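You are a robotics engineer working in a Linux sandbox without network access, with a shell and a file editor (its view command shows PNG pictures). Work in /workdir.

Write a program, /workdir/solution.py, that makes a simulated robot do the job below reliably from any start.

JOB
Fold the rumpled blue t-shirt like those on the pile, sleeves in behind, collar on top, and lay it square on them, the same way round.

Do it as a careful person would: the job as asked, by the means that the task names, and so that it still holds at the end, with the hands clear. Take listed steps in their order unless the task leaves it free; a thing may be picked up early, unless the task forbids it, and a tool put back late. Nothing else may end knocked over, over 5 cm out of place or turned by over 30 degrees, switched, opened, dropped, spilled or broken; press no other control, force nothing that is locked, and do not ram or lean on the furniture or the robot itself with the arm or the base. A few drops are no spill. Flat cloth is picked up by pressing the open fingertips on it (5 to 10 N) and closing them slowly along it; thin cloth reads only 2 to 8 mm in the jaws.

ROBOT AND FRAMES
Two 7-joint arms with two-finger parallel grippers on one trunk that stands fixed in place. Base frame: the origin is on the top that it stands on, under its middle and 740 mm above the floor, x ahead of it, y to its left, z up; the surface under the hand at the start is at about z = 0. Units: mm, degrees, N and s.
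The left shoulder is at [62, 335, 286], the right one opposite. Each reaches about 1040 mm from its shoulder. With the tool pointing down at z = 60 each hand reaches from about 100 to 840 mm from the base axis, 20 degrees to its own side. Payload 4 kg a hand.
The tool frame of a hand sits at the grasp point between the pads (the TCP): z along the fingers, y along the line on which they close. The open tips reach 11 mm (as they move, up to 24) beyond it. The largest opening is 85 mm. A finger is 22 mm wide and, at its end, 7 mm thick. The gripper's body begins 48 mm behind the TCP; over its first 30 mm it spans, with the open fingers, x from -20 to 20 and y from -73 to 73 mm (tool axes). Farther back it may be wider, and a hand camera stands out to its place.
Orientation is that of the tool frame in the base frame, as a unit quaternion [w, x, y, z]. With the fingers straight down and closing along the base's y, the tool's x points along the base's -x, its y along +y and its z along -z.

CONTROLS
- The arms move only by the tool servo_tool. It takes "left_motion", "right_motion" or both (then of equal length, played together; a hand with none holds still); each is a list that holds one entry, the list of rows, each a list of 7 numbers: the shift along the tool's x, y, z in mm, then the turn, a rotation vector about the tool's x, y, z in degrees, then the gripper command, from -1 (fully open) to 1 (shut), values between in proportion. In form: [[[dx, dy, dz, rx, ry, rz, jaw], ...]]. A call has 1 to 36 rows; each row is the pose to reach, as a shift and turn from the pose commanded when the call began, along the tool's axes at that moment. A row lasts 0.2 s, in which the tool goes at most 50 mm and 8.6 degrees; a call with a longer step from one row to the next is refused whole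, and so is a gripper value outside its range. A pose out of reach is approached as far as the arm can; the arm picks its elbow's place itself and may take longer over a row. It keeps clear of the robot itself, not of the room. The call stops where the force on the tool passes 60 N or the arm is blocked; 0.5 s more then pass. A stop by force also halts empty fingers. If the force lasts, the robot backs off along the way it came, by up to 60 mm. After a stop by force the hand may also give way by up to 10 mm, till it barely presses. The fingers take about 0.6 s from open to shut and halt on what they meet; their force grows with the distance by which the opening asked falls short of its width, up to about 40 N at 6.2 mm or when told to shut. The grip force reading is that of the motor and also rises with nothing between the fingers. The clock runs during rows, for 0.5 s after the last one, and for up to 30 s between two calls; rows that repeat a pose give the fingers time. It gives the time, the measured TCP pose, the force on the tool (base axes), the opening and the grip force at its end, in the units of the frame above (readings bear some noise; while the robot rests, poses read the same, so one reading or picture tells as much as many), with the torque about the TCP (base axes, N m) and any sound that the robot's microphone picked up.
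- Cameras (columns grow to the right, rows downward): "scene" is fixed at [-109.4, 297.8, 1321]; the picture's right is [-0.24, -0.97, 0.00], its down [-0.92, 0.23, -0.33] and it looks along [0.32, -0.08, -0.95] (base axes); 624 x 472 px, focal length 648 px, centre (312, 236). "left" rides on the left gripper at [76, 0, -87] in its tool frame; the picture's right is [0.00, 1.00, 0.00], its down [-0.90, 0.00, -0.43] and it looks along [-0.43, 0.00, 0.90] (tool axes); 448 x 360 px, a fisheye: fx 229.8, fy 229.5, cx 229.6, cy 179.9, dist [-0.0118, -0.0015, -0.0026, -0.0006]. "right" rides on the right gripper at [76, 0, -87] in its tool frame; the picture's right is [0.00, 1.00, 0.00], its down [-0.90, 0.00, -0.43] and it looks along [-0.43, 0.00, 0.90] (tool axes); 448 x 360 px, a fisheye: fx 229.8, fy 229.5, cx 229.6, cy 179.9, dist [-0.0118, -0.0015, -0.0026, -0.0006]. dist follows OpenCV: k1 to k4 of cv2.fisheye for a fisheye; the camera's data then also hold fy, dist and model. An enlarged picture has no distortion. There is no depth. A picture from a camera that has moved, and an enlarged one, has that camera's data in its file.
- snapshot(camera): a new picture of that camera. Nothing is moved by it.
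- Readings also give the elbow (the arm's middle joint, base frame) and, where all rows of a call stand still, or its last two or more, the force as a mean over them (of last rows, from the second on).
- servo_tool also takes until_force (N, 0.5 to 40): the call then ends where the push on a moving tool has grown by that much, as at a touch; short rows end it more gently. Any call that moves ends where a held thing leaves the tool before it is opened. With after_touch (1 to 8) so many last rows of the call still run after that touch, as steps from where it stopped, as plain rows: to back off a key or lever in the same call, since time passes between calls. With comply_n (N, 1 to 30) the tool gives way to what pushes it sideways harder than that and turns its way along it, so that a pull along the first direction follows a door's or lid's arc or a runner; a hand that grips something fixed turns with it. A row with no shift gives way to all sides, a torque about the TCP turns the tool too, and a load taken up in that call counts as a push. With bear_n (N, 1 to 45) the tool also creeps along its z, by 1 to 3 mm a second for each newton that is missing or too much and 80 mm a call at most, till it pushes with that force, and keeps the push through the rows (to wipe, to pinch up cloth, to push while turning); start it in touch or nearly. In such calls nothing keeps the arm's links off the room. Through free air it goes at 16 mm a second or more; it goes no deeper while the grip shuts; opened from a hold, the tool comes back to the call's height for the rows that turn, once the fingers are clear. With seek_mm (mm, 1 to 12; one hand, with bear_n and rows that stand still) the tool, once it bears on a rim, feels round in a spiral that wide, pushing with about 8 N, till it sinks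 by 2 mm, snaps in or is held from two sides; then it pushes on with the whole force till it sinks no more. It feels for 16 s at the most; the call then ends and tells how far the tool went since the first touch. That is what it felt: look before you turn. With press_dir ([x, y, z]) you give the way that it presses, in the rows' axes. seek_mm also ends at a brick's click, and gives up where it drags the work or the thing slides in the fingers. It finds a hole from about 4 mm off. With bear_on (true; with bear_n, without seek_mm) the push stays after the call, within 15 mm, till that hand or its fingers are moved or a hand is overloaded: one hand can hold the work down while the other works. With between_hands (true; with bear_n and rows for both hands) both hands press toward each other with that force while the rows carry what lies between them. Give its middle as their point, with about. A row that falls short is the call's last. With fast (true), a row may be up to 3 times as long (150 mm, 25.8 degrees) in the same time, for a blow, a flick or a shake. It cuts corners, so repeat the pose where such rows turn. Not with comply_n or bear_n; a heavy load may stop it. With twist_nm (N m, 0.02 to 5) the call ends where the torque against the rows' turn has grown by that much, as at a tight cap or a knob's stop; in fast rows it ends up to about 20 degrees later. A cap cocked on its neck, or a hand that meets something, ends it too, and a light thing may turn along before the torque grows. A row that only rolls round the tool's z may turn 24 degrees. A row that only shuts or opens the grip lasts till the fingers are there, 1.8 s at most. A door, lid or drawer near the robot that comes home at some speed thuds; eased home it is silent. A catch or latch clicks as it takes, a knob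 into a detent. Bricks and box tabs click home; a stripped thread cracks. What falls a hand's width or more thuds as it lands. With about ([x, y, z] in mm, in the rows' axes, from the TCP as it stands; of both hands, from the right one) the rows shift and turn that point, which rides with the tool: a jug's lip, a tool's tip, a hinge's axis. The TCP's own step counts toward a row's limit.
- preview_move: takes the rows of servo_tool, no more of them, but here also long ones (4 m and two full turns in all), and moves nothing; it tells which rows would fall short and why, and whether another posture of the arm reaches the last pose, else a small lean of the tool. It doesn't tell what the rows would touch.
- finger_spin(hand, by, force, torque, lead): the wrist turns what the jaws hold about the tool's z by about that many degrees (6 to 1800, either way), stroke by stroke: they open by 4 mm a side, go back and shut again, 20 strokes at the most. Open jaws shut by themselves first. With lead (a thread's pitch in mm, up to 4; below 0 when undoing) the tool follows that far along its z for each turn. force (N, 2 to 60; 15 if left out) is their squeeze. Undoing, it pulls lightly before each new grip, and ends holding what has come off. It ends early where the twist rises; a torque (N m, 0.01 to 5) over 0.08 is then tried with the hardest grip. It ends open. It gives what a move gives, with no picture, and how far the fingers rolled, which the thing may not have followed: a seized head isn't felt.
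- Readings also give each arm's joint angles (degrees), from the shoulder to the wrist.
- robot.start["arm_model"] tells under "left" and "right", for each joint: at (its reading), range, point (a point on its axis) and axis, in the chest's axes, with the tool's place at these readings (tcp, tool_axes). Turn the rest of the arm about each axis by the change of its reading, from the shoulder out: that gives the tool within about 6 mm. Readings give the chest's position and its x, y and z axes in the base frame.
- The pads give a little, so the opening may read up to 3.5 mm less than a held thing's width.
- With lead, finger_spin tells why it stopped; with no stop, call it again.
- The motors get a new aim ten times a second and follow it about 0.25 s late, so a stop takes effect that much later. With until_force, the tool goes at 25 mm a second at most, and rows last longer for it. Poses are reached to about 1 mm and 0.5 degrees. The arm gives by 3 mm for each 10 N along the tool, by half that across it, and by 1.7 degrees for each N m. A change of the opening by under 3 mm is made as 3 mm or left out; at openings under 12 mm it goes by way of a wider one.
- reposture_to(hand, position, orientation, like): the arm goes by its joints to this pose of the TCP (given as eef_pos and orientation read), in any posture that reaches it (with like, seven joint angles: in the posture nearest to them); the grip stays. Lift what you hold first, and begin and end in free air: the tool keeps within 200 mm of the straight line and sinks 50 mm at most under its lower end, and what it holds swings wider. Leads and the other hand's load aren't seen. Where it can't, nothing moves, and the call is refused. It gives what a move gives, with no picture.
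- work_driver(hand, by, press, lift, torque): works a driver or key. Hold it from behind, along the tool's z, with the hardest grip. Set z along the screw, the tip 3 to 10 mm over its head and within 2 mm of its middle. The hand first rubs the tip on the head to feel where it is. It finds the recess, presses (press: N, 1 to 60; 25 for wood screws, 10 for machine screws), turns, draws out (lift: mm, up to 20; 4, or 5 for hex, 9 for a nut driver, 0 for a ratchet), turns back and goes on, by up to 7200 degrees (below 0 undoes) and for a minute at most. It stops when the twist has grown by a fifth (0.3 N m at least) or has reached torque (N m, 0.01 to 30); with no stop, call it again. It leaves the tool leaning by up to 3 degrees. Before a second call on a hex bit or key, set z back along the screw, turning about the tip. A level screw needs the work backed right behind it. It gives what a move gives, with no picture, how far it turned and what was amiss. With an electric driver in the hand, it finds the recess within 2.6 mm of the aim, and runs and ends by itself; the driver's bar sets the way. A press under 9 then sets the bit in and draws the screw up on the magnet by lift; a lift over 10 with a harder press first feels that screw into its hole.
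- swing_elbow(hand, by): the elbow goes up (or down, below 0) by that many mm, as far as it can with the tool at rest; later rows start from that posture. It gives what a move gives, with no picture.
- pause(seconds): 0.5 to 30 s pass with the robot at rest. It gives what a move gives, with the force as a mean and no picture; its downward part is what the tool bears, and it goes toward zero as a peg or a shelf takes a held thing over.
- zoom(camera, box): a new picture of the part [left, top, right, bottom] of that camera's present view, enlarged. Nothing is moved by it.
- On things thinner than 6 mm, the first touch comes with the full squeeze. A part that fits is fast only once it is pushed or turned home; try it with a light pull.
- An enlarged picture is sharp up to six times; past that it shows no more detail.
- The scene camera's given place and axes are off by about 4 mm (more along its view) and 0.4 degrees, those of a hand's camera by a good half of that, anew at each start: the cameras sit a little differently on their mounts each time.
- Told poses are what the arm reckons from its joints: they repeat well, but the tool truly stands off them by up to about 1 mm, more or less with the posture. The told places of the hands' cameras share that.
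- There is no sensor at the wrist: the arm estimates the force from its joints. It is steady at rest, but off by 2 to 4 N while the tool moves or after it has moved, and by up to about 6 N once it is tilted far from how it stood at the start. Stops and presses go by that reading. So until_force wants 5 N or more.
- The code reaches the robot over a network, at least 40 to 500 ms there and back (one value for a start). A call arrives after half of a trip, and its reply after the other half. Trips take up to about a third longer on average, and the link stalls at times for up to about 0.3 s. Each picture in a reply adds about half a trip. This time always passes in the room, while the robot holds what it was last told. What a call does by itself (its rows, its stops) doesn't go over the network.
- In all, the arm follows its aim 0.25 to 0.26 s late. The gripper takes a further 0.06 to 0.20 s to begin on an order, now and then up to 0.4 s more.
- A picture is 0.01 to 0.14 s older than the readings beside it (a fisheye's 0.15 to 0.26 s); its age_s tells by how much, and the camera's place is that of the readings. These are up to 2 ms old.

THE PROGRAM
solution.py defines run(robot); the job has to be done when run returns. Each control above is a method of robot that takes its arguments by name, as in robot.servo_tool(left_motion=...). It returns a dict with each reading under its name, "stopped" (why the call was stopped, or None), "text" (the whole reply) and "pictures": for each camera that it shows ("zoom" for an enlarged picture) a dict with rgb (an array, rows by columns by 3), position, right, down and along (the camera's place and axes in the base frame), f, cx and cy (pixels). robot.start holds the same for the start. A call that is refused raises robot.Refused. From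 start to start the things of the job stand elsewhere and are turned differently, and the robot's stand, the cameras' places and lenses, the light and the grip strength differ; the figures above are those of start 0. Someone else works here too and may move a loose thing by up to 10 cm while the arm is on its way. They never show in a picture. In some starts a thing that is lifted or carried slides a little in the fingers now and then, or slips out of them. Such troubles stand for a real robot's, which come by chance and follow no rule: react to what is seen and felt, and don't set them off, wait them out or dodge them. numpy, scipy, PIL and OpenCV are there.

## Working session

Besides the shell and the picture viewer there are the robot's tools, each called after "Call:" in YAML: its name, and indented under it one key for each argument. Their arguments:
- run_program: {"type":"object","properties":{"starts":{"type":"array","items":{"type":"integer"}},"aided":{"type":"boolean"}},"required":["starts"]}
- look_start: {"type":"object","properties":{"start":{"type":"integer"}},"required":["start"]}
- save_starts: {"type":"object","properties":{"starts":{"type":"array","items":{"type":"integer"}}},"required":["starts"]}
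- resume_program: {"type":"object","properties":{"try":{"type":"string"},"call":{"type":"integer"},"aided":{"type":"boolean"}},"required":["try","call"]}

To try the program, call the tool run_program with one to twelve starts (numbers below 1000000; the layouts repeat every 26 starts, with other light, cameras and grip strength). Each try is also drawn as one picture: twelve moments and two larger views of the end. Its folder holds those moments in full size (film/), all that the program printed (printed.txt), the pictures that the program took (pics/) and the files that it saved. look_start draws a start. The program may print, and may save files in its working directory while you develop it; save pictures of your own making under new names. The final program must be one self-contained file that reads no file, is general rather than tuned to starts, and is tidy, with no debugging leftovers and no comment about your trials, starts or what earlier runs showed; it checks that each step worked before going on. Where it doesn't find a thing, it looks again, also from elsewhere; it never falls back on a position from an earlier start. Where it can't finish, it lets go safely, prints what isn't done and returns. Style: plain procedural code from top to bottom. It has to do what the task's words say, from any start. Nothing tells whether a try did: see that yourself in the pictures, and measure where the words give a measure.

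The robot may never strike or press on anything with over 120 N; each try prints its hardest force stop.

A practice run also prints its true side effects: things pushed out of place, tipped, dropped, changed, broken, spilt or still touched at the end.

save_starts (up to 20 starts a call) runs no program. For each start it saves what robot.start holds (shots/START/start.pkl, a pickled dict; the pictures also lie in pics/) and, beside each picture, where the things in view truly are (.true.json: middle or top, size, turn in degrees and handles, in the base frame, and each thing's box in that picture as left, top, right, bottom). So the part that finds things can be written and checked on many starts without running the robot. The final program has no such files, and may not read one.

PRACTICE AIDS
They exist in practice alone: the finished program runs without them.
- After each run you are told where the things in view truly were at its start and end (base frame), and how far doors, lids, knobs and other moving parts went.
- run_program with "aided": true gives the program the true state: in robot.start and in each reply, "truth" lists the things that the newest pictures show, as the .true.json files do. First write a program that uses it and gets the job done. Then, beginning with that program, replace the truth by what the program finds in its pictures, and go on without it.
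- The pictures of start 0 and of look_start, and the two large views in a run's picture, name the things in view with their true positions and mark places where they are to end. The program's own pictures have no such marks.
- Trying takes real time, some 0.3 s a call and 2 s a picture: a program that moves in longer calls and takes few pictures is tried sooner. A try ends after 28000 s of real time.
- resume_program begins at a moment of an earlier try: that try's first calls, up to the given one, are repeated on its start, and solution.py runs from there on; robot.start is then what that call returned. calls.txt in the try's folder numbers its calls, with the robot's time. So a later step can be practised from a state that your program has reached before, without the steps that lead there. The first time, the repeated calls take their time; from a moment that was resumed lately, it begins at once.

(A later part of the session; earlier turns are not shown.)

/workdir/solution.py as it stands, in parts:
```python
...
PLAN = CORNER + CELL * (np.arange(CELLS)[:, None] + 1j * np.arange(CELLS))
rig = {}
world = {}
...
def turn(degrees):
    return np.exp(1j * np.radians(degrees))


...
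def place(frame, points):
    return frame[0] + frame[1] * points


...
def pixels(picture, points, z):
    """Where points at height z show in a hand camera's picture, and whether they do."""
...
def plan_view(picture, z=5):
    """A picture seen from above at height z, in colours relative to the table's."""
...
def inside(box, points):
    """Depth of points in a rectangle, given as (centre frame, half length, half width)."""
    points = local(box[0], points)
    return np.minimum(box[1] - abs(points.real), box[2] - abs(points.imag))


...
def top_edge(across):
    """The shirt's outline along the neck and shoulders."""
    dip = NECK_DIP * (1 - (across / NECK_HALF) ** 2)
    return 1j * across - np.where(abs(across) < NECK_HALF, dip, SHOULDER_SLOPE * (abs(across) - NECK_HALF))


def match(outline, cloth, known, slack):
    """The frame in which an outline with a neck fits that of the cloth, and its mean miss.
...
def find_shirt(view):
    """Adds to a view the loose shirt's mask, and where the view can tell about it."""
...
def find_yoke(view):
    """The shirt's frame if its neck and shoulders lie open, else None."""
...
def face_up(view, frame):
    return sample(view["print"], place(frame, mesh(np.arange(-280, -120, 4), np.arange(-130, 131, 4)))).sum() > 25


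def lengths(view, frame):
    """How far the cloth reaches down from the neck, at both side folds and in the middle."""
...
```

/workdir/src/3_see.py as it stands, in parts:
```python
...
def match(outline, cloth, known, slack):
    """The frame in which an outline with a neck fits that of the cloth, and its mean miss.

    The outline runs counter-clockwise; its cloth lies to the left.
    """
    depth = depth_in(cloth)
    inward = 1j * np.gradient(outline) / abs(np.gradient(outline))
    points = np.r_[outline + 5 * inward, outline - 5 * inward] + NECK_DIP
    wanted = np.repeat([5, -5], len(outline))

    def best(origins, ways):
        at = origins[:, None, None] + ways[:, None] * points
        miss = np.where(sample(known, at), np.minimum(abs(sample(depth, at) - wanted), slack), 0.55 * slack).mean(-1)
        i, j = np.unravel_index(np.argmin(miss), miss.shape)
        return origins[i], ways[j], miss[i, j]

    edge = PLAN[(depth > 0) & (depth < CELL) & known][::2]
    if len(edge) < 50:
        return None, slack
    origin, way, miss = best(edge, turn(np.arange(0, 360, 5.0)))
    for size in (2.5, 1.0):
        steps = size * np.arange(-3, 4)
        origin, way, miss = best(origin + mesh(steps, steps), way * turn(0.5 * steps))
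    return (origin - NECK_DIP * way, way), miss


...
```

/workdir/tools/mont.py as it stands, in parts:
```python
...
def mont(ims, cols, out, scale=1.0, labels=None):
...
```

```bash
cd /workdir; cat src/5_job.py src/6_dev.py; cat mk.sh
```

```text
# ------------------------------------------------------------------ the steps of the job

def survey():
    """Find the table, the pile and roughly the shirt."""
    for hand in HANDS:
        straighten(hand)
    views = []
    for out in (30, -15, 75, 135):
        if out > 90 and "pile" in world:
            break
        goals = {hand: aim(rig["base"][hand] + 380 * turn(out * OUTWARD[hand]), LOOK_Z, out * OUTWARD[hand], OPEN, 0j) for hand in HANDS}
        move(leg(goals, 100), leg({}, rows=2))
        views += [plan_view(photo(hand), 0) for hand in HANDS]
        if out < 75:
            continue
        world["table"] = find_table(views)
        world["on_table"] = inside(world["table"], PLAN) > 0
        log("table", fr(world["table"][0]), world["table"][1:])  #dev
        cloth = np.any([view["cloth"] for view in views], axis=0) & world["on_table"]
        printed = np.any([opened(view["print"], 3) for view in views], axis=0) & world["on_table"]
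        labels, count = ndimage.label(ndimage.binary_dilation(printed, iterations=12))
        for label in 1 + np.argsort(-np.bincount(labels[printed], minlength=count + 1)[1:])[:2]:
            if "pile" not in world:
                locate_pile(PLAN[printed & (labels == label)].mean())
    if "pile" not in world:
        raise RuntimeError("I can't find the pile")
    loose = opened(cloth & (inside(pile_box(), PLAN) < -40), 21)
    if not loose.any():
        raise RuntimeError("I can't find the shirt")
    return PLAN[loose]


def locate_pile(centre):
    for _ in range(2):
        frame = find_pile(view_of(centre + 230 * turn(np.arange(0, 360, 45)), PILE_Z - 10))
        if frame:
            world["pile"] = frame
            if abs(pile_box()[0][0] - centre) < 60:
                return
            centre = pile_box()[0][0]


def ring(points, margin=30):
    """A few points round a set of points."""
    ways = turn(np.arange(0, 360, 30))
    return points[np.argmax((points / ways[:, None]).real, axis=1)] + margin * ways


def see_shirt(points, first=()):
    """A view of the whole loose shirt, which is expected at points."""
    for _ in range(3):
        view = find_shirt(view_of(ring(points), first=first))
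        first = ()
        if not view["shirt"].any():
            points = PLAN[world["on_table"] & (PLAN.real > 50) & (room(PLAN) > 100)]
            continue
        cut = ndimage.binary_dilation(view["shirt"]) & ~view["seen"]
        if cut.sum() * CELL < 120:
            break
        points = np.r_[PLAN[view["shirt"]], PLAN[cut] + 0.3 * (PLAN[cut] - PLAN[view["shirt"]].mean())]
    return view


def take_up(view):
    """Take hold of a shirt that lies anyhow. Tells the hand and how long the shirt may hang."""
    points = PLAN[view["shirt"]]
    centre = points.mean()
    if len(points) * CELL ** 2 < 95000 and abs(points - centre).max() < 230 and not world.get("flat_heap"):
        eye = complex(*view["eye"][:2])
        centre = eye + 0.9 * (centre - eye)
        hand = min(HANDS, key=lambda h: strain(h, centre, 190) + 5 * (h == "left"))
        log("heap", hand, ri(centre))  #dev
        move(leg({hand: aim(centre, 240, heading(hand, centre), OPEN, 0j), OTHER[hand]: rest(OTHER[hand])}, 100),
             leg({hand: aim(z=130)}, 60), leg({hand: aim(z=72)}, 25), leg({hand: aim(gap=20)}, rows=2), leg({hand: aim(gap=SHUT)}))
        world["flat_heap"] = True
        check_hold(hand)
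        return hand, 430
    depth = depth_in(view["shirt"] | ~view["known"])
    rim = PLAN[view["shirt"] & (depth > 10) & (depth < 14)]
    share = sample(ndimage.uniform_filter((view["shirt"] | ~view["known"]).astype(np.float32), 45), rim)
    tried = sum(over(60, abs(rim - point)) for point in world.setdefault("tried", []))
    costs = {hand: 3 * strain(hand, rim) + 3 * crowding(rim, 25) + 500 * share - 0.5 * abs(rim - centre) + 3 * tried for hand in HANDS}
    hand = min(HANDS, key=lambda h: costs[h].min() + 30 * (h == "left"))
    point = rim[np.argmin(costs[hand])]
    world["tried"] = world["tried"][-2:] + [point]
    log("corner", hand, ri(point))  #dev
    move(leg({OTHER[hand]: rest(OTHER[hand])}, 100))
    pinch({hand: point}, 1j * (point - centre))
    return hand, 780


def trail(holder, top, first=()):
    """Hang the shirt from one hand and lay its lowest part on the table.

    Tells the tip of that tail, the way in which it was drawn, and the length that hung.
    """
    taker, run = OTHER[holder], 330

    def cost(frame):
        total = sum(crowding(place(frame, s), 130) for s in (0, 80, 160)) + crowding(place(frame, 250), 90) + crowding(place(frame, run), 50)
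        total = total + 3 * sum(strain(taker, place(frame, s), 300, 680) for s in (0, 160))
        total = total + 3 * sum(strain(holder, place(frame, s), 270, 680) for s in (0, run / 2, run))
        total = total + 3 * clash({taker: place(frame, 130), holder: place(frame, run)})
        return total + 0.15 * abs(place(frame, run) - rig["base"][holder]) + 0.1 * abs(frame[0] - rig["base"][taker]) + 0.03 * abs(frame[0] - spot(holder))

    frame, worst = best_frame(cost)
    log("trail", holder, fr(frame), "cost %.0f" % worst)  #dev
    rig["busy"] = place(frame, np.array([0, run / 2, run]))
    _, stand = look(place(frame, mesh([-70, 230], [-110, 110])), hands=[taker])
    start = frame[0]
    legs = [*first, leg({holder: aim(z=max(rig["state"][holder][2], 200))}, 60),
            leg({holder: aim(start, min(top + 170, 800), heading(holder, start), lean=0j), taker: stand}, 80), leg({}, rows=2)]
    for _ in range(3):
        move(*legs, leg({holder: aim(start, top)}, 70), leg({holder: aim(place(frame, run / 2), top - run / 2)}, 55),
             leg({holder: aim(place(frame, run), top - run)}, 55))
        check_hold(holder)
        points = local(frame, PLAN[find_shirt(plan_view(photo(taker)))["shirt"]])
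        points = points[(abs(points.imag) < 200) & (points.real > -200)]
        tail = run - np.min(points.real, initial=run)
        log("tail top %.0f tail %.0f" % (top, tail))  #dev
        if tail > run + 70 and top < 700:
            top = min(top + 250, 790)
        elif tail < 170:
            top = max(top - run + tail + 20 if tail > 90 else top - 230, run + 50)
        else:
            tip = points[np.argmin(points.real)]
            tip = points[abs(points - tip) < 32].mean()
            return place(frame, tip), frame[1], top - run + tail
        legs = [leg({holder: aim(start, min(top + 60, 800))}, 80), leg({}, rows=2)]
    raise RuntimeError("no tail of the shirt shows on the table")


def pair_goals(points, z, lean=0j):
    """Goals for two hands joined by cloth; they turn with the line between them."""
    swing = near(bearing(points["left"] - points["right"]), 90) - near(bearing(spot("left") - spot("right")), 90)
    return {hand: aim(points[hand], z, rig["state"][hand][3] + swing, lean=lean) for hand in HANDS}


def spin_to(points, goals):
    """How far each wrist turns when a pair of hands goes from points to goals."""
    swing = near(bearing(goals["left"] - goals["right"]), 90) - near(bearing(points["left"] - points["right"]), 90)
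    return {hand: swing - heading(hand, goals[hand]) + heading(hand, points[hand]) for hand in HANDS}


def spread(span, sleeve_hand):
    """Draw the shirt taut between the hands and lay it down. Tells where it lies."""
    half = span / 2
    neck_line = np.array([-190 + 344j, -319 + 280j, -410 + 166j, -443 + 24j])
    shoulders = np.array([-235 + 305j, -412 + 85j])

    def hands(frame, side, s, half=half):
        return {hand: place(frame, s + 1j * side * OUTWARD[hand] * half) for hand in HANDS}

    def cost(frame, side):
        total = sum(pair_cost(hands(frame, side, s), 230, 800) for s in (-450, -260, -80)) * 3
        total = total + sum(2 * over(-30, inside(world["table"], point)) for point in hands(frame, side, -80).values())
        total = total + sum(over(0, inside(world["table"], place(frame, s))) for s in mesh([-400, -120], [-200, 0, 200]))
        swept = (place(frame, -260), frame[1]), 200, half
        total = total + sum(3 * over(inside(swept, post), -95) for post in (0, *rig["base"].values()))
        for hand in HANDS:
            shape = (lambda p: p) if side * OUTWARD[hand] > 0 else np.conj
            a, b = place(frame, shape(shoulders[0])), place(frame, shape(shoulders[1]))
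            bad = sum(crowding(place(frame, point), 45) for point in shape(neck_line))
            bad = bad + 2 * np.minimum(pair_cost({"left": a, "right": b}, 300, 690), pair_cost({"left": b, "right": a}, 300, 690))
            total = total + (1.0 if hand == sleeve_hand else 0.5) * np.minimum(bad, 200 + 0.1 * bad)
        return total

    (frame, worst), side = min(((best_frame(lambda f: cost(f, side)), side) for side in (1, -1)), key=lambda o: o[0][1])
    log("spread", fr(frame), side, "cost %.0f" % worst)  #dev
    low = min(HANDS, key=lambda hand: rig["state"][hand][2])
    slack = hands(frame, side, -330, half - 45)
    move(leg({low: aim(z=150)}, 60),
         leg({hand: aim(slack[hand], 540, heading(hand, slack[hand]), lean=0j) for hand in HANDS}, 70, paired=True))
    check_hold(*HANDS)
    move(leg({hand: aim(point) for hand, point in hands(frame, side, -330, half + 25).items()}, 5, paired=True), until_force=6)
    check_hold(*HANDS)
    half = abs(spot("left") - spot("right")) / 2 - 4
    log("taut %.0f" % (2 * half))  #dev
    if V.get("hangpics"): photo("left"); photo("right"); photo("scene")  #dev
    legs = [leg(pair_goals(hands(frame, side, s, half), z), 55, paired=True) for s, z in ((-450, 490), (-440, 450), (-150, 160), (-80, 50))]
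    return place(frame, mesh([-450, -80], [-half, half])), [*legs, *letting_go(HANDS)]


def shake_out(holder, top):
    """Pass the lowest point from hand to hand till two far corners are held, and lay the shirt out."""
    first = ()
    for count in range(5):
        tip, way, length = trail(holder, top, first)
        taker = OTHER[holder]
        log("tip", ri(tip), "hang %.0f" % length)  #dev
        try:
            pinch({taker: tip}, 1j * way)
        except RuntimeError:
            first = letting_go([taker])
            continue
        if length > 640 and holds(holder):
            return spread(length - 20, holder)
        first = [leg({holder: aim(gap=OPEN), taker: aim(z=70)}, rows=3),
                 leg({holder: aim(spot(holder) + 60 * way, max(rig["state"][holder][2] + 60, 330)), taker: aim(z=200)}, 70)]
        holder, top = taker, 780
    raise RuntimeError("the shirt doesn't hang out")


def side_grips(side, collar_hand, length=FOLD_LENGTH):
    """The two places on a side fold by which the doubled shirt is carried."""
    hem = 2 * length - SHIRT_LENGTH
    return {collar_hand: -hem - V.get("hemgrip", 28) + 1j * side * FOLD_HALF, OTHER[collar_hand]: 20 - length + 1j * side * FOLD_HALF}


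def best_side():
    """The side fold to carry by, and the hand at the collar, that suit the pile's place."""
    def cost(option):
        grips = side_grips(*option)
        far = {hand: np.conj(point) for hand, point in grips.items()}
        return pair_cost(placed(world["pile"], grips), 200, 800) + pair_cost(placed(world["pile"], far), 190, 1000)

    option = min([(side, hand) for side in (1, -1) for hand in HANDS], key=cost)
    log("side", option, "cost %.0f" % cost(option))  #dev
    return option, cost(option)


def shoulder_grips(frame):
    """Where each hand takes a shoulder, in the shirt's frame, and the cost of reaching there."""
    point = complex(top_edge(np.array(V.get("lateral", 140.0)))) - V.get("inset", 8)
    options = [{"left": point, "right": point.conjugate()}, {"left": point.conjugate(), "right": point}]
    costs = [pair_cost(placed(frame, grips), 250, 730) + sum(crowding(p, 15) for p in placed(frame, grips).values()) for grips in options]
    return options[np.argmin(costs)], min(costs)


def fold_length(view, frame):
    """Hang the shirt by its shoulders and lay it down doubled, face up. Tells where it lies."""
    grips, _ = shoulder_grips(frame)
    points = placed(frame, grips)
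    if not face_up(view, frame):
        grips = {hand: point.conjugate() for hand, point in grips.items()}
    along = V.get("along")  #dev
    drop = -grips["left"].real + (V.get("gap", NARROW) / 2 if not along else 5)
    length = V.get("length", FOLD_LENGTH) + world.get("length_trim", 0)
    hem = SHIRT_LENGTH - 2 * length
    grips = {hand: 1j * (point.imag - (np.sign(point.imag) * V.get("gap", NARROW) / 2 if along else 0)) for hand, point in grips.items()}
    next_grips = side_grips(*best_side()[0])

    def hands(frame, s):
        return placed(frame, {hand: s + point for hand, point in grips.items()})

    def cost(frame):
        total = sum(pair_cost(hands(frame, s), 240, 760) for s in (-drop, -length / 2, -length))
        total = 2 * total + 3 * pair_cost(placed(frame, next_grips), 295, 690)
        total = total + sum(crowding(place(frame, p), 45) for p in (73j, -73j, -33 + 143j, -33 - 143j, *mesh([-length / 2, -length], [-143, 0, 143])))
        total = total + 0.7 * sum(crowding(place(frame, p), 25) for p in mesh([-90, -230, -length], [-SHIRT_HALF, SHIRT_HALF]))
        total = total + 0.2 * sum(crowding(place(frame, p), 0) for p in mesh([-200], [-SLEEVE_HALF, SLEEVE_HALF]))
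        return total + 0.02 * abs(frame[0] - sum(points.values()) / 2)

    goal, worst = best_frame(cost)
    log("length fold", fr(frame), "up" if face_up(view, frame) else "down", "to", fr(goal), "cost %.0f" % worst)  #dev
    middle = sum(points.values()) / 2
    shifts = {hand: (middle - p) / abs(middle - p) * V.get("gap", NARROW) / 2 for hand, p in points.items()} if along else None  #dev
    pinch(points, frame[1] * (1j if along else 1), spin=spin_to(points, hands(goal, -drop)), gap=V.get("gap", NARROW), shifts=shifts)
    hang = SHIRT_LENGTH - drop
    shift = 0.6 * (PLAN[view["shirt"]].mean() - middle)
    move(leg(both(z=70), 35), leg({hand: aim(spot(hand) + shift, 420) for hand in HANDS}, 70, paired=True),
         leg(pair_goals(hands(goal, hem), hang + 80), 60, paired=True), leg({}, rows=2))
    check_hold(*HANDS)
    photo("scene")  #dev
    path = ((hem, hang + 10), (-length, length - drop + 10), (-drop - 10, 30), (-drop, 16))
    legs = [leg(pair_goals(hands(goal, s), z, lean=-V.get("lean1", 0) * goal[1] * (z < 100)), 45, paired=True) for s, z in path]
    return place(goal, mesh([20, -length - 20], [-280, 280])), [*legs, *letting_go(HANDS)]


def fold_sides(frame, length, floor=0):
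    """Hang the doubled shirt by one side fold and lay it on the pile with both sides behind."""
    (side, collar_hand), _ = best_side()
    grips = side_grips(side, collar_hand, length)
    points = placed(frame, grips)
    pile = place(world["pile"], (length - FOLD_LENGTH) / 2), world["pile"][1]
    taken = V.get("gap2", NARROW) / 2

    def hands(w):
        return placed(pile, {hand: point - 1j * side * w for hand, point in grips.items()})

    log("side fold", fr(frame), ri(list(points.values())), "to", ri(list(hands(0).values())))  #dev
    pinch(points, 1j * frame[1], floor, spin_to(points, hands(100)), V.get("gap2", NARROW))
    width, sleeve = 2 * FOLD_HALF, SLEEVE_HALF - FOLD_HALF
    inward = -1j * side * frame[1]
    move(leg(both(z=floor + 70), 35), leg({hand: aim(spot(hand) + 150 * inward, 380) for hand in HANDS}, 70, paired=True),
         leg(pair_goals(hands(width - sleeve), PILE_Z + width + sleeve + 30), 60, paired=True), leg({}, rows=2))
    check_hold(*HANDS)
    photo("scene")  #dev
    path = ((width - sleeve, width + sleeve - taken), (width, width - taken + 10), (taken + 15, 40), (taken, 22))
    across = -1j * side * pile[1]
    legs = [leg(pair_goals(hands(w), PILE_Z + z, lean=V.get("lean2", 0) * across * (z < 100)), 42, paired=True) for w, z in path]
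    return [*legs, *letting_go(HANDS)]


def put_down():
    """Lower whatever is held to a free part of the table and let go. Tells where."""
    free = PLAN[::8, ::8].ravel()
    centre = free[np.argmin(crowding(free, 260) + sum(strain(hand, free, 300, 650) for hand in HANDS))]
    for hand in sorted(HANDS, key=lambda hand: rig["state"][hand][2]):
        if holds(hand) and not holds(OTHER[hand]):
            move(leg({hand: aim(z=max(rig["state"][hand][2], 500)), OTHER[hand]: aim(z=max(rig["state"][OTHER[hand]][2], 200))}))
            move(leg({OTHER[hand]: rest(OTHER[hand])}, 80), leg({hand: aim(centre, 620, heading(hand, centre), lean=0j)}, 60), leg({hand: aim(z=120)}, 60))
        move(leg({hand: aim(gap=NARROW)}, rows=2), leg({hand: aim(z=max(rig["state"][hand][2], 200))}))
    return centre + mesh([-250, 250], [-250, 250])


def run(robot):
    rig.update(robot=robot, reading=robot.start, state={}, sent={}, base={})
    rig.update(t0=time.time(), n=0); world.clear(); variants(robot)  #dev
    for hand in HANDS:
        base = np.add(robot.start["arm_model"][hand]["point"][0], robot.start["chest position"])
        rig["base"][hand], rig["state"][hand] = complex(*base[:2]), aim(yaw=0, gap=OPEN)
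        resync(hand)
    try:
        job()
    except Exception:  #dev
        log(traceback.format_exc()); print("EXC", traceback.format_exc()[-300:])  #dev


def job():
    points, legs = survey(), ()
    t0 = rig["reading"]["t"]  #dev
    for _ in range(12):
        try:
            view = see_shirt(points, legs)
            photo("scene")  #dev
            if rig["reading"]["t"] - t0 > V.get("cap", 1e9): log("CAP"); return  #dev
            points, legs = PLAN[view["shirt"]], ()
            frame = find_yoke(view)
            if frame is None and world.get("expect"): frame = world["expect"]; log("BLIND")  #dev
            ends = lengths(view, frame) if frame else None
            if frame: log("lengths", ends, face_up(view, frame))  #dev
            if frame and (face_up(view, frame) and abs(ends - FOLD_LENGTH).max() < V.get("tol", 15)):
                legs = fold_sides(frame, ends.mean())
                view_of(ring(place(world["pile"], mesh([0, -FOLD_LENGTH], [-FOLD_HALF, FOLD_HALF])), 60), PILE_Z, legs)
                photo("scene")  #dev
                return
            if frame and shoulder_grips(frame)[1] < 15:
                points, legs = fold_length(view, frame)
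            else:
                points, legs = shake_out(*take_up(view))
        except RuntimeError as trouble:
            log("TROUBLE", trouble)  #dev
            points, legs = put_down(), ()


def variants(robot):  #dev
    V.update(cap=110, hangpics=1, tol=60)  #dev
#!/bin/sh
cd /workdir; cat src/[1-6]_*.py > solution.py; python3 -m py_compile solution.py
```

```bash
cd /workdir; ls runs; ls runs/007_start2 runs/007_start2/pics; cat tools/layouts.json | head -c 3000
```

```text
002_start1
004_start4
005_start10
005_start17
005_start2
005_start4
007_start10
007_start17
007_start2
007_start28
007_start30
007_start36
007_start4
007_start43
007_start54
007_start56
007_start62
007_start69
runs/007_start2:
calls.txt
film
film.png
log.txt
pics
printed.txt
solution.py

runs/007_start2/pics:
000_left.json
000_left.png
000_right.json
000_right.png
000_scene.json
000_scene.png
009_left.json
009_left.png
010_scene.json
010_scene.png
015_right.json
015_right.png
020_right.json
020_right.png
021_scene.json
021_scene.png
033_scene.json
033_scene.png
036_scene.json
036_scene.png
038_right.json
038_right.png
{"0": {"c": [130.10764773832474, -22.627416997969533], "a": 45, "heap": [232.0, 141.0], "pile": null}, "1": {"c": [295.57063453597686, -151.32085117392114], "a": -45, "heap": [164.0, -104.0], "pile": [[498.0, -450.0], -28.0]}, "2": {"c": [292.0, -182.00000000000003], "a": 90, "heap": [332.0, -387.0], "pile": [[383.0, 169.0], 104.0]}, "3": {"c": [65.05382386916237, -28.284271247461902], "a": 45, "heap": [169.0, 120.0], "pile": null}, "4": {"c": [292.0, -174.00000000000003], "a": 90, "heap": [402.0, -306.0], "pile": [[377.0, 154.0], 95.0]}, "5": {"c": [198.0, -216.0], "a": 90, "heap": [205.0, -102.0], "pile": null}, "6": {"c": [227.68838354206832, -154.14927829866733], "a":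 -45, "heap": [136.0, -112.0], "pile": [[441.0, -369.0], -33.0]}, "7": {"c": [298.3990616607231, -154.14927829866735], "a": -45, "heap": [191.0, -79.0], "pile": [[493.0, -412.0], -56.0]}, "8": {"c": [299.8132752230961, -158.39191898578662], "a": -45, "heap": [213.0, -97.0], "pile": [[462.0, -513.0], -43.0]}, "9": {"c": [56.568542494923804, -16.97056274847715], "a": 45, "heap": [172.0, 158.0], "pile": null}, "10": {"c": [289.99999999999994, -560.0], "a": 90, "heap": [349.0, -368.0], "pile": [[379.0, 175.0], 98.0]}, "11": {"c": [265.87214972614186, -107.4802307403552], "a": -45, "heap": [146.0, -102.0], "pile": [[471.0, -412.0], -55.0]}, "12": {"c": [299.8132752230962, -152.73506473629425], "a": -45, "heap": [211.0, -77.0], "pile": [[506.0, -375.0], -50.0]}, "13": {"c": [263.0437226013957, -115.96551211459378], "a": -45, "heap": [140.0, -100.0], "pile": [[506.0, -367.0], -51.0]}, "14": {"c": [56.5685424949238, -22.627416997969522], "a": 45, "heap": [203.0, 139.0], "pile": null}, "15": {"c": [250.0, -224.00000000000003], "a": 90, "heap": [163.0, -62.0], "pile": [[244.0, -606.0], -86.0]}, "16": {"c": [298.3990616607231, -154.14927829866735], "a": -45, "heap": [122.0, -142.0], "pile": [[502.0, -415.0], -45.0]}, "17": {"c": [288.0, -184.00000000000003], "a": 90, "heap": [392.0, -363.0], "pile": [[370.0, 181.0], 101.0]}, "18": {"c": [296.98484809834997, -152.73506473629425], "a": -45, "heap": [192.0, -131.0], "pile": [[467.0, -438.0], -28.0]}, "19": {"c": [295.57063453597686, -151.32085117392114], "a": -45, "heap": [183.0, -101.0], "pile": [[499.0, -373.0], -56.0]}, "20": {"c": [223.445742854949, -164.048773235279], "a": -45, "heap": [132.0, -112.0], "pile": [[467.0, -420.0], -31.0]}, "21": {"c": [48.083261120685236, -56.5685424949238], "a": -45, "heap": [257.0, -150.0], "pile":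 null}, "22": {"c": [298.3990616607231, -151.32085117392114], "a": -45, "heap": [157.0, -18.0], "pile": [[467.0, -388.0], -23.0]}, "23": {"c": [200.0, -222.0], "a": 90, "heap": [174.0, -49.0], "pile": null}, "24": {"c": [50.91168824543143, -59.39696961966999], "a": -45, "heap": [271.0, -133.0], "pile": null}, "25": {"c": [302.64170234784234, -144.24978336205567], "a": -45, "heap": [170.0, -145.0], "pile": [[476.0, -463.0], -36.0]}}
```

```bash
cd /workdir; cat tools/mock.py; cat tools/mont.py
```

```text
# rough stand-in for the robot: single-layer cloth without self contact, kinematic arms, flat rendering
import sys,os,pickle,json,time,numpy as np,cv2,mujoco
sys.path[:0]=['/workdir/tools','/workdir']
from scipy.spatial.transform import Rotation as Rot
from cloth import pattern
from kin import Arm
from geo import project
H=('left','right'); LAY=json.load(open('/workdir/tools/layouts.json')); LAY['10']['c']=[290,-180]
for i,p in {0:[[-200,-200],-135],3:[[-195,-205],-140],9:[[-260,-215],-135],14:[[-220,-200],-130],21:[[-200,200],-45],24:[[-200,190],-50],5:[[145,-620],-90],23:[[90,-600],-92]}.items():
    if not LAY[str(i)]['pile']: LAY[str(i)]['pile']=p
if os.path.exists('/workdir/tools/piles.json'):
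    for i,p in json.load(open('/workdir/tools/piles.json')).items(): LAY[i]['pile']=p
def seg(a,b,c,d):
    t=np.linspace(0,1,9)[:,None]; return np.linalg.norm((a+t*(b-a))[:,None]-(c+t*(d-c))[None],axis=-1).min()
class Refused(Exception): pass
class Robot:
    Refused=Refused
    def __init__(s,i,young=1.2e4):
        s.start=pickle.load(open(f'/workdir/shots/{i%26}/start.pkl','rb')); s.r=dict(s.start); s.L=L=LAY[str(i%26)]; s.rng=np.random.default_rng(i); s.film=[]; s.warn=[]
        s.P,s.T=pattern(33); n=s.n=len(s.P); pc,py=L['pile']; s.pc=complex(*pc); s.pd=np.exp(1j*np.radians(py+90)); s.tc=complex(*L['c']); s.td=np.exp(1j*np.radians(L['a']))
        q=(s.P[:,0]+1j*(s.P[:,1]-330))*np.exp(2j*np.pi*s.rng.random())+complex(*L['heap'])
        bodies=''.join(f'<body name="b{k}" pos="{q[k].real/1e3} {q[k].imag/1e3} 0.05"><joint type="slide" axis="1 0 0"/><joint type="slide" axis="0 1 0"/><joint type="slide" axis="0 0 1"/><geom size="0.004" mass="{0.16/n}" contype="0" conaffinity="1" friction="0.6" solref="0.01 1"/></body>' for k in range(n))
        s.m=m=mujoco.MjModel.from_xml_string(f'''<mujoco><size memory="60M"/><option timestep="0.005" solver="CG" iterations="30" tolerance="1e-5" jacobian="sparse"/>
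<worldbody><geom type="plane" size="3 3 .1" friction="0.6" conaffinity="0"/><geom type="box" size=".186 .143 .039" pos="{pc[0]/1e3} {pc[1]/1e3} 0" euler="0 0 {py+90}" friction="0.6" conaffinity="0"/>{bodies}</worldbody>
<deformable><flex name="c" dim="2" radius="0.002" body="{' '.join(f'b{k}' for k in range(n))}" vertex="{' '.join(['0']*3*n)}" element="{' '.join(map(str,s.T.ravel()))}"><contact contype="0" conaffinity="0" selfcollide="none" internal="false"/>
<elasticity young="{young}" poisson="0" thickness="0.006" elastic2d="bend"/></flex></deformable><equality><flex flex="c" solref="0.01 1" solimp="0.97 0.99 0.001"/></equality></mujoco>''')
        s.d=mujoco.MjData(m); m.dof_damping[:]=0.16/n*4; s.x0=np.c_[q.real,q.imag,q.real*0+50]; s.pins={h:{} for h in H}; s.layer=np.zeros(n); s.clock=0; s.M0=m.dof_M0.copy()
        s.arm={h:Arm(s.start,h) for h in H}; s.q={h:np.array(s.start[h+'_joint angles'],float) for h in H}; s.gap={h:85 for h in H}
        s.pose={h:(np.array(s.r[h+'_eef_pos'],float),Rot.from_quat(np.roll(s.r[h+'_orientation'],-1))) for h in H}
        k=int(np.argmin(np.linalg.norm(s.P-[s.rng.normal()*50,330+s.rng.normal()*50],axis=1))); s.pins['left']={k:np.zeros(3)}; s.mass(); hp=np.array(L['heap'],float)
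        for z,tt,j in((550,2,0),(550,1,0),(250,1.2,25),(130,.6,25),(20,.6,0)): s.step({'left':np.r_[hp+s.rng.normal(size=2)*j,z]},tt)
        s.pins['left']={}; s.mass(); s.step({},0.6); x=s.X(); s.d.qpos[:]+=np.tile(np.r_[hp-(x[:,:2].max(0)+x[:,:2].min(0))/2,0],n)/1e3; s.heap=True
    def X(s): return s.x0+s.d.qpos.reshape(-1,3)*1e3
    def mass(s):
        s.m.dof_M0[:]=s.M0; s.m.dof_armature[:]=0
        for h in H:
            for k in s.pins[h]: s.m.dof_M0[3*k:3*k+3]=100; s.m.dof_armature[3*k:3*k+3]=100
    def floor(s,p):
        q=(p[...,0]+1j*p[...,1]-s.pc)/s.pd; return 39.*((abs(q.real)<186)&(abs(q.imag)<143))
    def step(s,tips,T):
        N=int(round(T/0.005)); x=s.X(); idx=[];v=[]
        for h,p in tips.items():
            for k,o in s.pins[h].items(): idx.append(k); v.append((p+o-x[k])/1e3/T)
        if idx: s.frozen=False
        if getattr(s,'frozen',0): return
        if not idx and abs(s.d.qvel).max()<0.01 and s.clock: return
        for j in range(N):
            if idx: s.d.qvel.reshape(-1,3)[idx]=v
            mujoco.mj_step(s.m,s.d)
        s.clock+=1; x=s.X(); h=x[:,2]-s.floor(x); s.layer=np.where(h>14,s.clock+h/50,s.layer)
    def tip(s,h): return s.pose[h][0]+s.pose[h][1].apply([0,0,24])
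    def grip(s,h,g):
        if g>1 and s.pins[h]:
            s.pins[h]={}; s.mass()
            if getattr(s,'taut',None) is not None and not any(s.pins.values()) and os.environ.get('IDEAL'):
                a,b=[complex(*s.tip(k)[:2]) for k in H]; mid=(a+b)/2; u=(a-b)/abs(a-b); n=1j*u*np.sign(((s.taut-mid)/(1j*u)).real)
                sg=1 if s.rng.random()<.7 else -1; Q=(s.P[:,0]*(1 if s.rng.random()<.5 else -1)+1j*s.P[:,1]-(-349+189j))/(.784+.621j); z=mid+sg*u*(379-Q.real)+n*(abs(Q.imag)-80)
                x=np.c_[z.real,z.imag,z.real*0]; x[:,2]=s.floor(x)+5; s.d.qpos[:]=((x-s.x0)/1e3).ravel(); s.d.qvel[:]=0; s.layer=s.clock+(Q.imag>0)*1.; s.frozen=True
            if not any(s.pins.values()): s.taut=None
        if g<1<s.gap[h]:
            p=s.tip(h); x=s.X(); e=s.pose[h][1].inv().apply(x-p); dist=np.hypot(e[:,0],e[:,1]*0.7); ok=np.where((dist<27)&(abs(x[:,2]-p[2])<(90 if s.heap else 30)))[0]
            if len(ok):
                if s.heap: ok=[ok[np.argmax(s.layer[ok])]]; s.heap=False
                pick=[]
                for k in sorted(ok,key=lambda k:dist[k]):
                    if all(np.linalg.norm(s.P[k]-s.P[j])>70 for j in pick): pick.append(k)
                s.pins[h]={k:np.r_[(x[k]-p)[:2],0] for k in pick}; s.mass(); s.say('grip',h,[s.P[k].round().tolist() for k in pick])
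        s.gap[h]=g
    def say(s,*a): print('   MOCK',*a,file=open('log.txt','a'))
    def check(s,hs):
        W={}; pts={}
        for h in H:
            if h in hs:
                s.q[h],e=s.arm[h].ik(s.pose[h][0],s.pose[h][1].as_matrix(),s.q[h],it=12,margin=1); W['ik '+h]=(-e*300,-8)
            p,R,P,A=s.arm[h].fk(s.q[h]); pts[h]=[P[1],P[3],P[5],s.tip(h)]
            W['mast '+h]=(min(seg(a,b,np.array([-25,0,0.]),np.array([-25,0,900.])) for a,b in zip(pts[h],pts[h][1:])),85)
        W['arms']=(min(seg(a,b,c,d) for a,b in zip(pts['left'],pts['left'][1:]) for c,d in zip(pts['right'],pts['right'][1:])),130)
        x=s.X(); q=(x[:,0]+1j*x[:,1]-s.tc)/s.td; W['off table']=(-((abs(q.real)>600)|(abs(q.imag)>350)).mean()*100,-25)
        for k,(v,lim) in W.items():
            if v<lim: s.w[k]=min(s.w.get(k,1e9),round(v))
    def reply(s,dt,stopped=None):
        s.r['t']=round(s.r['t']+dt,1); s.r['stopped']=stopped; s.r['text']=''
        for h in H:
            s.r[h+'_eef_pos']=s.pose[h][0].tolist(); s.r[h+'_orientation']=np.roll(s.pose[h][1].as_quat(),1).tolist(); s.r[h+'_joint angles']=s.q[h].tolist()
            s.r[h+'_opening']=5.0 if s.pins[h] else round(s.gap[h],1)
        return dict(s.r)
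    def servo_tool(s,fast=False,bear_n=None,until_force=None,**kw):
        rows={h:np.array(kw[h+'_motion'][0]) for h in H if h+'_motion' in kw}; k=3 if fast else 1; s.w={}; stopped=None
        assert not(fast and bear_n) and len({len(r) for r in rows.values()})==1
        for h,r in rows.items():
            assert 0<len(r)<=36 and np.isfinite(r).all(); a=np.vstack([np.zeros(7),r]); R=Rot.from_rotvec(a[:,3:6],degrees=True)
            if np.linalg.norm(np.diff(a[:,:3],axis=0),axis=1).max()>50*k or np.degrees((R[:-1].inv()*R[1:]).magnitude()).max()>8.6*k: s.say('STEP TOO LONG'); raise Refused('step')
        if bear_n:
            for h in rows: p=s.tip(h); s.pose[h][0][2]+=s.floor(p)+3-p[2]
        p0=dict(s.pose)
        for i in range(len(r)):
            for h in rows: s.pose[h]=(p0[h][0]+p0[h][1].apply(rows[h][i,:3]),p0[h][1]*Rot.from_rotvec(rows[h][i,3:6],degrees=True))
            s.step({h:s.tip(h) for h in H},0.2)
            for h in rows: s.grip(h,(1-rows[h][i,6])*42.5)
            s.check(rows)
            if all(s.pins.values()):
                x=s.X(); e=max(np.linalg.norm(x[a]-x[b])-np.linalg.norm(s.P[a]-s.P[b]) for a in s.pins['left'] for b in s.pins['right'])
                if e>0 and until_force: stopped='touch'; break
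                if e>25: s.w['overstretch']=round(e)
        s.step({h:s.tip(h) for h in H},0.6)
        if until_force: s.taut=complex(*(s.tip('left')+s.tip('right'))[:2])/2
        if s.w: s.say('WARN',s.w); s.warn.append(s.w)
        return s.reply(0.2*(i+1)+0.8+(1.8 if bear_n else 0),stopped)
    def pause(s,seconds): s.step({h:s.tip(h) for h in H},seconds); return s.reply(seconds)
    def reposture_to(s,hand,position,orientation,like=None):
        s.pose[hand]=(np.array(position),Rot.from_quat(np.roll(orientation,-1))); s.q[hand]=s.arm[hand].ik(position,s.pose[hand][1].as_matrix(),like)[0]; return s.reply(8)
    def render(s,p,shape):
        c,r=np.meshgrid(np.arange(shape[1])-p['cx'],np.arange(shape[0])-p['cy']); rr=np.hypot(c,r)/p['f']+1e-9
        th=rr*(1+0.0135*rr*rr) if 'model' in p else np.arctan(rr); k=np.sin(th)/rr/p['f']
        D=(c*k)[...,None]*p['right']+(r*k)[...,None]*p['down']+np.cos(th)[...,None]*p['along']
        def hit(z): t=(z-p['position'][2])/np.minimum(D[...,2],-1e-3); return complex(*p['position'][:2])+t*(D[...,0]+1j*D[...,1])
        im=np.full((*shape,3),(110,105,100),np.uint8); g=hit(0); q=(g-s.tc)/s.td; im[(abs(q.real)<600)&(abs(q.imag)<350)]=(200,195,170)
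        for b in(0,-70,60+330j,60-330j): im[abs(g-b)<46]=(60,62,70) if abs(b)<100 else (225,225,225)
        for z in(5,20,35):
            q=(hit(z)-s.pc)/s.pd-186; a=abs(q.imag); im[(q.real>-372)&(a<143)&(q.real<-np.where(a<73,25*(1-(a/73)**2),.473*(a-73)))]=(75,100,155) if z>30 else (50,65,110)
        im[(abs(q.real+200)<25)&(a<110)]=(225,220,215)
        x=s.X(); uv=project(p,x); L=s.layer[s.T].mean(1)
        for t in s.T[np.argsort(L)]:
            if abs(uv[t]).max()>1500 or np.ptp(uv[t],axis=0).max()>200: continue
            nrm=np.cross(x[t[1]]-x[t[0]],x[t[2]]-x[t[0]]); up=nrm@(p['position']-x[t[0]])>0; m=s.P[t].mean(0); sh=0.7+0.3*abs(nrm[2])/np.linalg.norm(nrm)
            col=np.array((225,220,215) if up and abs(m[0])<115 and 165<m[1]<215 else (70,90,140) if up else (60,85,130))*sh
            cv2.fillConvexPoly(im,np.int32(uv[t]*16),col.tolist(),8,4)
        return im
    def snapshot(s,camera):
        if camera=='scene':
            p=dict(position=np.array([200,-100,3000.]),right=np.array([0,-1.,0]),down=np.array([-1.,0,0]),along=np.array([0,0,-1.]),f=600,cx=150,cy=140); im=p['rgb']=s.render(p,(280,300)); im=im[:,:,::-1].copy()
            for h in H: cv2.polylines(im,[np.int32(project(p,np.array([[60,330 if h=='left' else -330,0],s.tip(h)])))],False,(0,0,255) if s.pins[h] else (0,200,0))
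            s.film.append(im)
        else:
            x,R=s.pose[camera]; p=dict(s.start['pictures'][camera],position=x+R.apply([76,0,-87]),right=R.apply([0,1,0]),down=R.apply([-.9027,0,-.4302]),along=R.apply([-.4302,0,.9027])); p['rgb']=s.render(p,(360,448))
        s.reply(0.3); return {'pictures':{camera:p}}
def one(i):
    import importlib,solution; importlib.reload(solution); d=f'/tmp/mock/{i}'; os.makedirs(d,exist_ok=True); os.chdir(d); open('log.txt','w'); t=time.time()
    r=Robot(i); solution.run(r); r.snapshot('scene')
    from mont import mont
    mont(r.film,8,'film.png'); x=r.X(); q=(x[:,0]+1j*x[:,1]-r.pc)/r.pd; W={}
    for w in r.warn:
        for k,v in w.items(): W[k]=min(W.get(k,1e9),v)
    L=open('log.txt').read()
    return f"{i} t={r.r['t']} real={time.time()-t:.0f} along {q.real.min()+186:.0f} {q.real.max()-186:.0f} across {q.imag.min()+143:.0f} {q.imag.max()-143:.0f} spread {L.count('spread')} L1 {L.count('length fold')} L2 {L.count('side fold')} trouble {L.count('TROUBLE')} {W}"
if __name__=='__main__':
    from multiprocessing import Pool
    with Pool(2) as p:
        for r in p.imap(one,[int(a) for a in sys.argv[1:]]): print(r,flush=True)
import sys, numpy as np, cv2
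def mont(ims, cols, out, scale=1.0, labels=None):
    ims=[cv2.imread(i) if isinstance(i,str) else i for i in ims]
    h=max(i.shape[0] for i in ims); w=max(i.shape[1] for i in ims)
    rows=(len(ims)+cols-1)//cols
    M=np.zeros((rows*h,cols*w,3),np.uint8)
    for k,i in enumerate(ims):
        i=i.copy()
        if labels: cv2.putText(i,str(labels[k]),(5,25),0,0.8,(0,255,255),2)
        M[k//cols*h:k//cols*h+i.shape[0],k%cols*w:k%cols*w+i.shape[1]]=i
    if scale!=1: M=cv2.resize(M,None,fx=scale,fy=scale,interpolation=cv2.INTER_AREA)
    cv2.imwrite(out,M)
if __name__=='__main__':
    import os
    mont(sys.argv[4:],int(sys.argv[2]),sys.argv[1],float(sys.argv[3]),[os.path.basename(a)[:-4] for a in sys.argv[4:]])
```

View /workdir/start0/pics/000_scene.png

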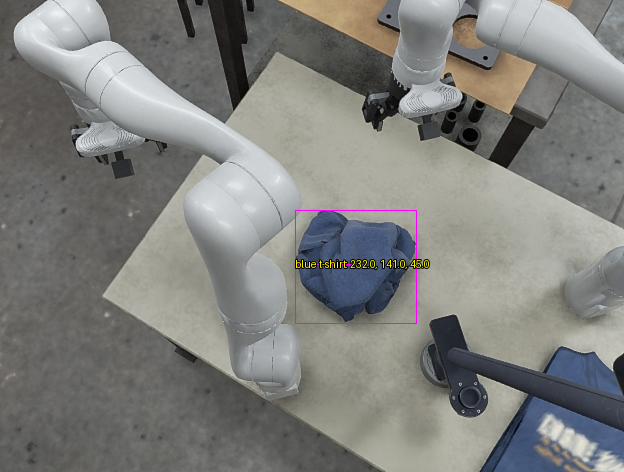

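```bash
cd /workdir; cat > tools/real.py <<'E'
# run the program's perception on saved pictures
import sys,json,glob,os,numpy as np,cv2
sys.path[:0]=['/workdir/tools','/workdir']
import solution as S
from mont import mont
LAY=json.load(open('/workdir/tools/layouts.json')); LAY['10']['c']=[290,-180]
OUT=[]
S.log=lambda *a: OUT.append(' '.join(map(str,a)))
def load(f):
    p=json.load(open(f[:-4]+'.json')); p={k:(np.array(v) if isinstance(v,list) else v) for k,v in p.items()}
    p['rgb']=cv2.imread(f)[:,:,::-1].copy(); return p
def setup(i):
    L=LAY[str(i%26)]; S.world.clear(); S.rig['base']={'left':60+330j,'right':60-330j}
    S.world['table']=((complex(*L['c']),S.turn(L['a'])),600,350); S.world['on_table']=S.inside(S.world['table'],S.PLAN)>0
    if L['pile']:
        d=S.turn(L['pile'][1]+90); S.world['pile']=(complex(*L['pile'][0])+186*d,d)
def planrgb(p,z=5):
    c,r,seen=S.pixels(p,S.PLAN,z); im=cv2.remap(p['rgb'],c,r,cv2.INTER_LINEAR)[:,:,::-1].copy(); im[~seen]//=3; return im
def px(pts):
    q=(np.asarray(pts)-S.CORNER)/S.CELL; return np.int32(np.stack([q.imag,q.real],-1)*16)
def line(im,pts,col,closed=False): cv2.polylines(im,[px(pts)],closed,col,1,cv2.LINE_AA,4)
def crop(im,c,h=170):
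    q=(c-S.CORNER)/S.CELL; return cv2.getRectSubPix(im,(2*h,2*h),(q.imag,q.real))[::-1,::-1].copy()
def outline(im,m,col):
    cs,_=cv2.findContours(m.astype(np.uint8),cv2.RETR_LIST,cv2.CHAIN_APPROX_NONE); cv2.drawContours(im,cs,-1,col,1)
if __name__=='__main__':
    ims=[];lab=[]
    for f in sys.argv[1:]:
        i=int(f.split('start')[1].split('/')[0]); setup(i); p=load(f); v=S.find_shirt(S.plan_view(p)); im=planrgb(p); OUT.clear()
        outline(im,v['shirt'],(0,255,0)); outline(im,v['print'],(0,0,255))
        fr,miss=S.match(S.top_edge(np.linspace(-170,170,35)),v['shirt'],v['known'],10); ok=S.find_yoke(v)
        if fr: line(im,S.place(fr,S.top_edge(np.linspace(-170,170,35))),(0,255,255))
        print(i,OUT,ok is not None,fr and S.face_up(v,fr),fr and S.lengths(v,fr))
        ims.append(crop(im,S.PLAN[v['shirt']].mean())); lab.append(i)
    mont(ims,4,'/workdir/view/a.png',1.0,lab)
E
F=$(for d in runs/007_*; do ls $d/pics/*_right.png | tail -1; done); python3 tools/real.py $F
```

```text
10 ['yoke [270,-341]@166.2 miss 4.0 filled 0.62'] False False [150 181 150]
17 ['yoke [618,-607]@-6.5 miss 4.4 filled 0.62'] False False [150 168 208]
2 ['yoke [365,-184]@140.5 miss 2.8 filled 1.00'] True True [265 378 478]
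28 ['yoke [325,-183]@141.8 miss 2.7 filled 1.00'] True True [266 397 498]
30 ['yoke [386,-579]@-138.0 miss 2.2 filled 1.00'] True True [454 334 211]
36 ['yoke [605,-83]@88.0 miss 4.2 filled 0.91'] False True [150 519 515]
4 ['yoke [360,-204]@138.0 miss 2.2 filled 1.00'] True True [246 375 495]
43 ['yoke [623,-564]@-5.8 miss 4.1 filled 0.97'] False False [159 394 417]
54 ['yoke [338,-211]@140.0 miss 2.6 filled 1.00'] True True [272 387 499]
56 ['yoke [557,9]@24.5 miss 4.7 filled 0.62'] False False [373 150 150]
62 ['yoke [595,58]@54.0 miss 4.8 filled 0.52'] False False [150 150 292]
69 ['yoke [394,-579]@-143.2 miss 3.7 filled 1.00'] False False [415 306 191]
```

View /workdir/view/a.png

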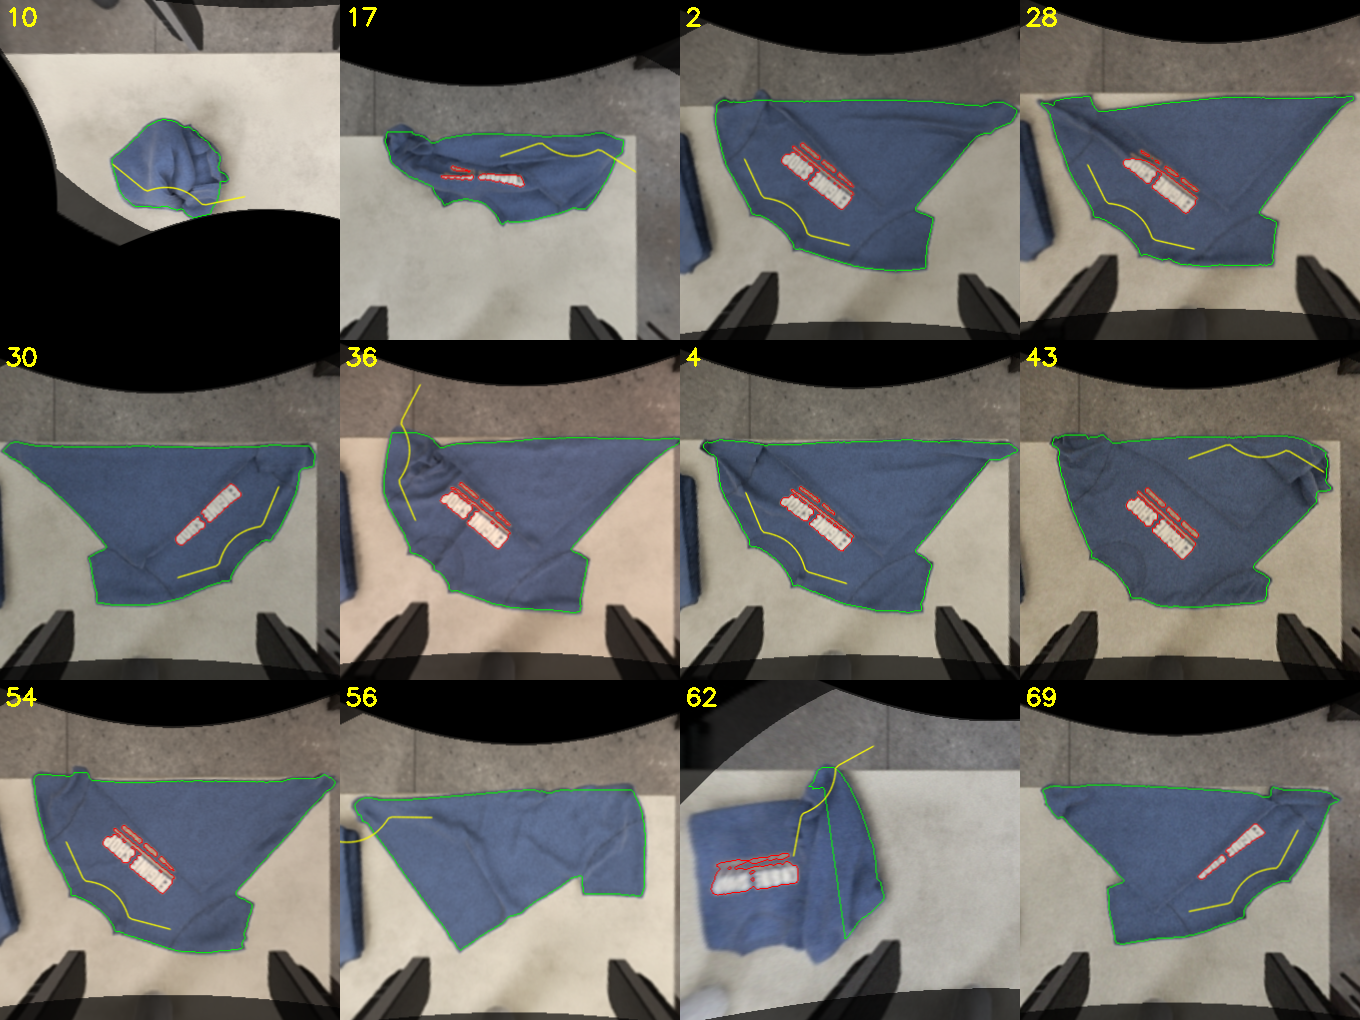

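```bash
cd /workdir; sed -i 's/return (origin - NECK_DIP \* way, way), miss/return (origin + NECK_DIP * way, way), miss/' src/3_see.py; ./mk.sh; F=$(for d in 2 28 30 36 4 43 54 69; do ls runs/007_start$d/pics/*_right.png | tail -1; done); sed -i "s#mont(ims,4,'/workdir/view/a.png',1.0,lab)#mont([cv2.resize(i,None,fx=1.3,fy=1.3,interpolation=cv2.INTER_CUBIC) for i in ims],4,'/workdir/view/a.png',1.0,lab)#" tools/real.py; python3 tools/real.py $F
```

```text
2 ['yoke [326,-152]@140.5 miss 2.8 filled 1.00'] True True [315 428 519]
28 ['yoke [286,-153]@141.8 miss 2.7 filled 1.00'] True True [316 447 519]
30 ['yoke [348,-612]@-138.0 miss 2.2 filled 1.00'] True True [504 384 261]
36 ['yoke [606,-34]@88.0 miss 4.2 filled 0.95'] False True [150 519 519]
4 ['yoke [323,-170]@138.0 miss 2.2 filled 1.00'] True True [296 425 519]
43 ['yoke [672,-569]@-5.8 miss 4.1 filled 1.00'] False False [209 444 467]
54 ['yoke [299,-179]@140.0 miss 2.6 filled 1.00'] True True [322 437 519]
69 ['yoke [354,-608]@-143.2 miss 3.7 filled 1.00'] False True [465 356 241]
```

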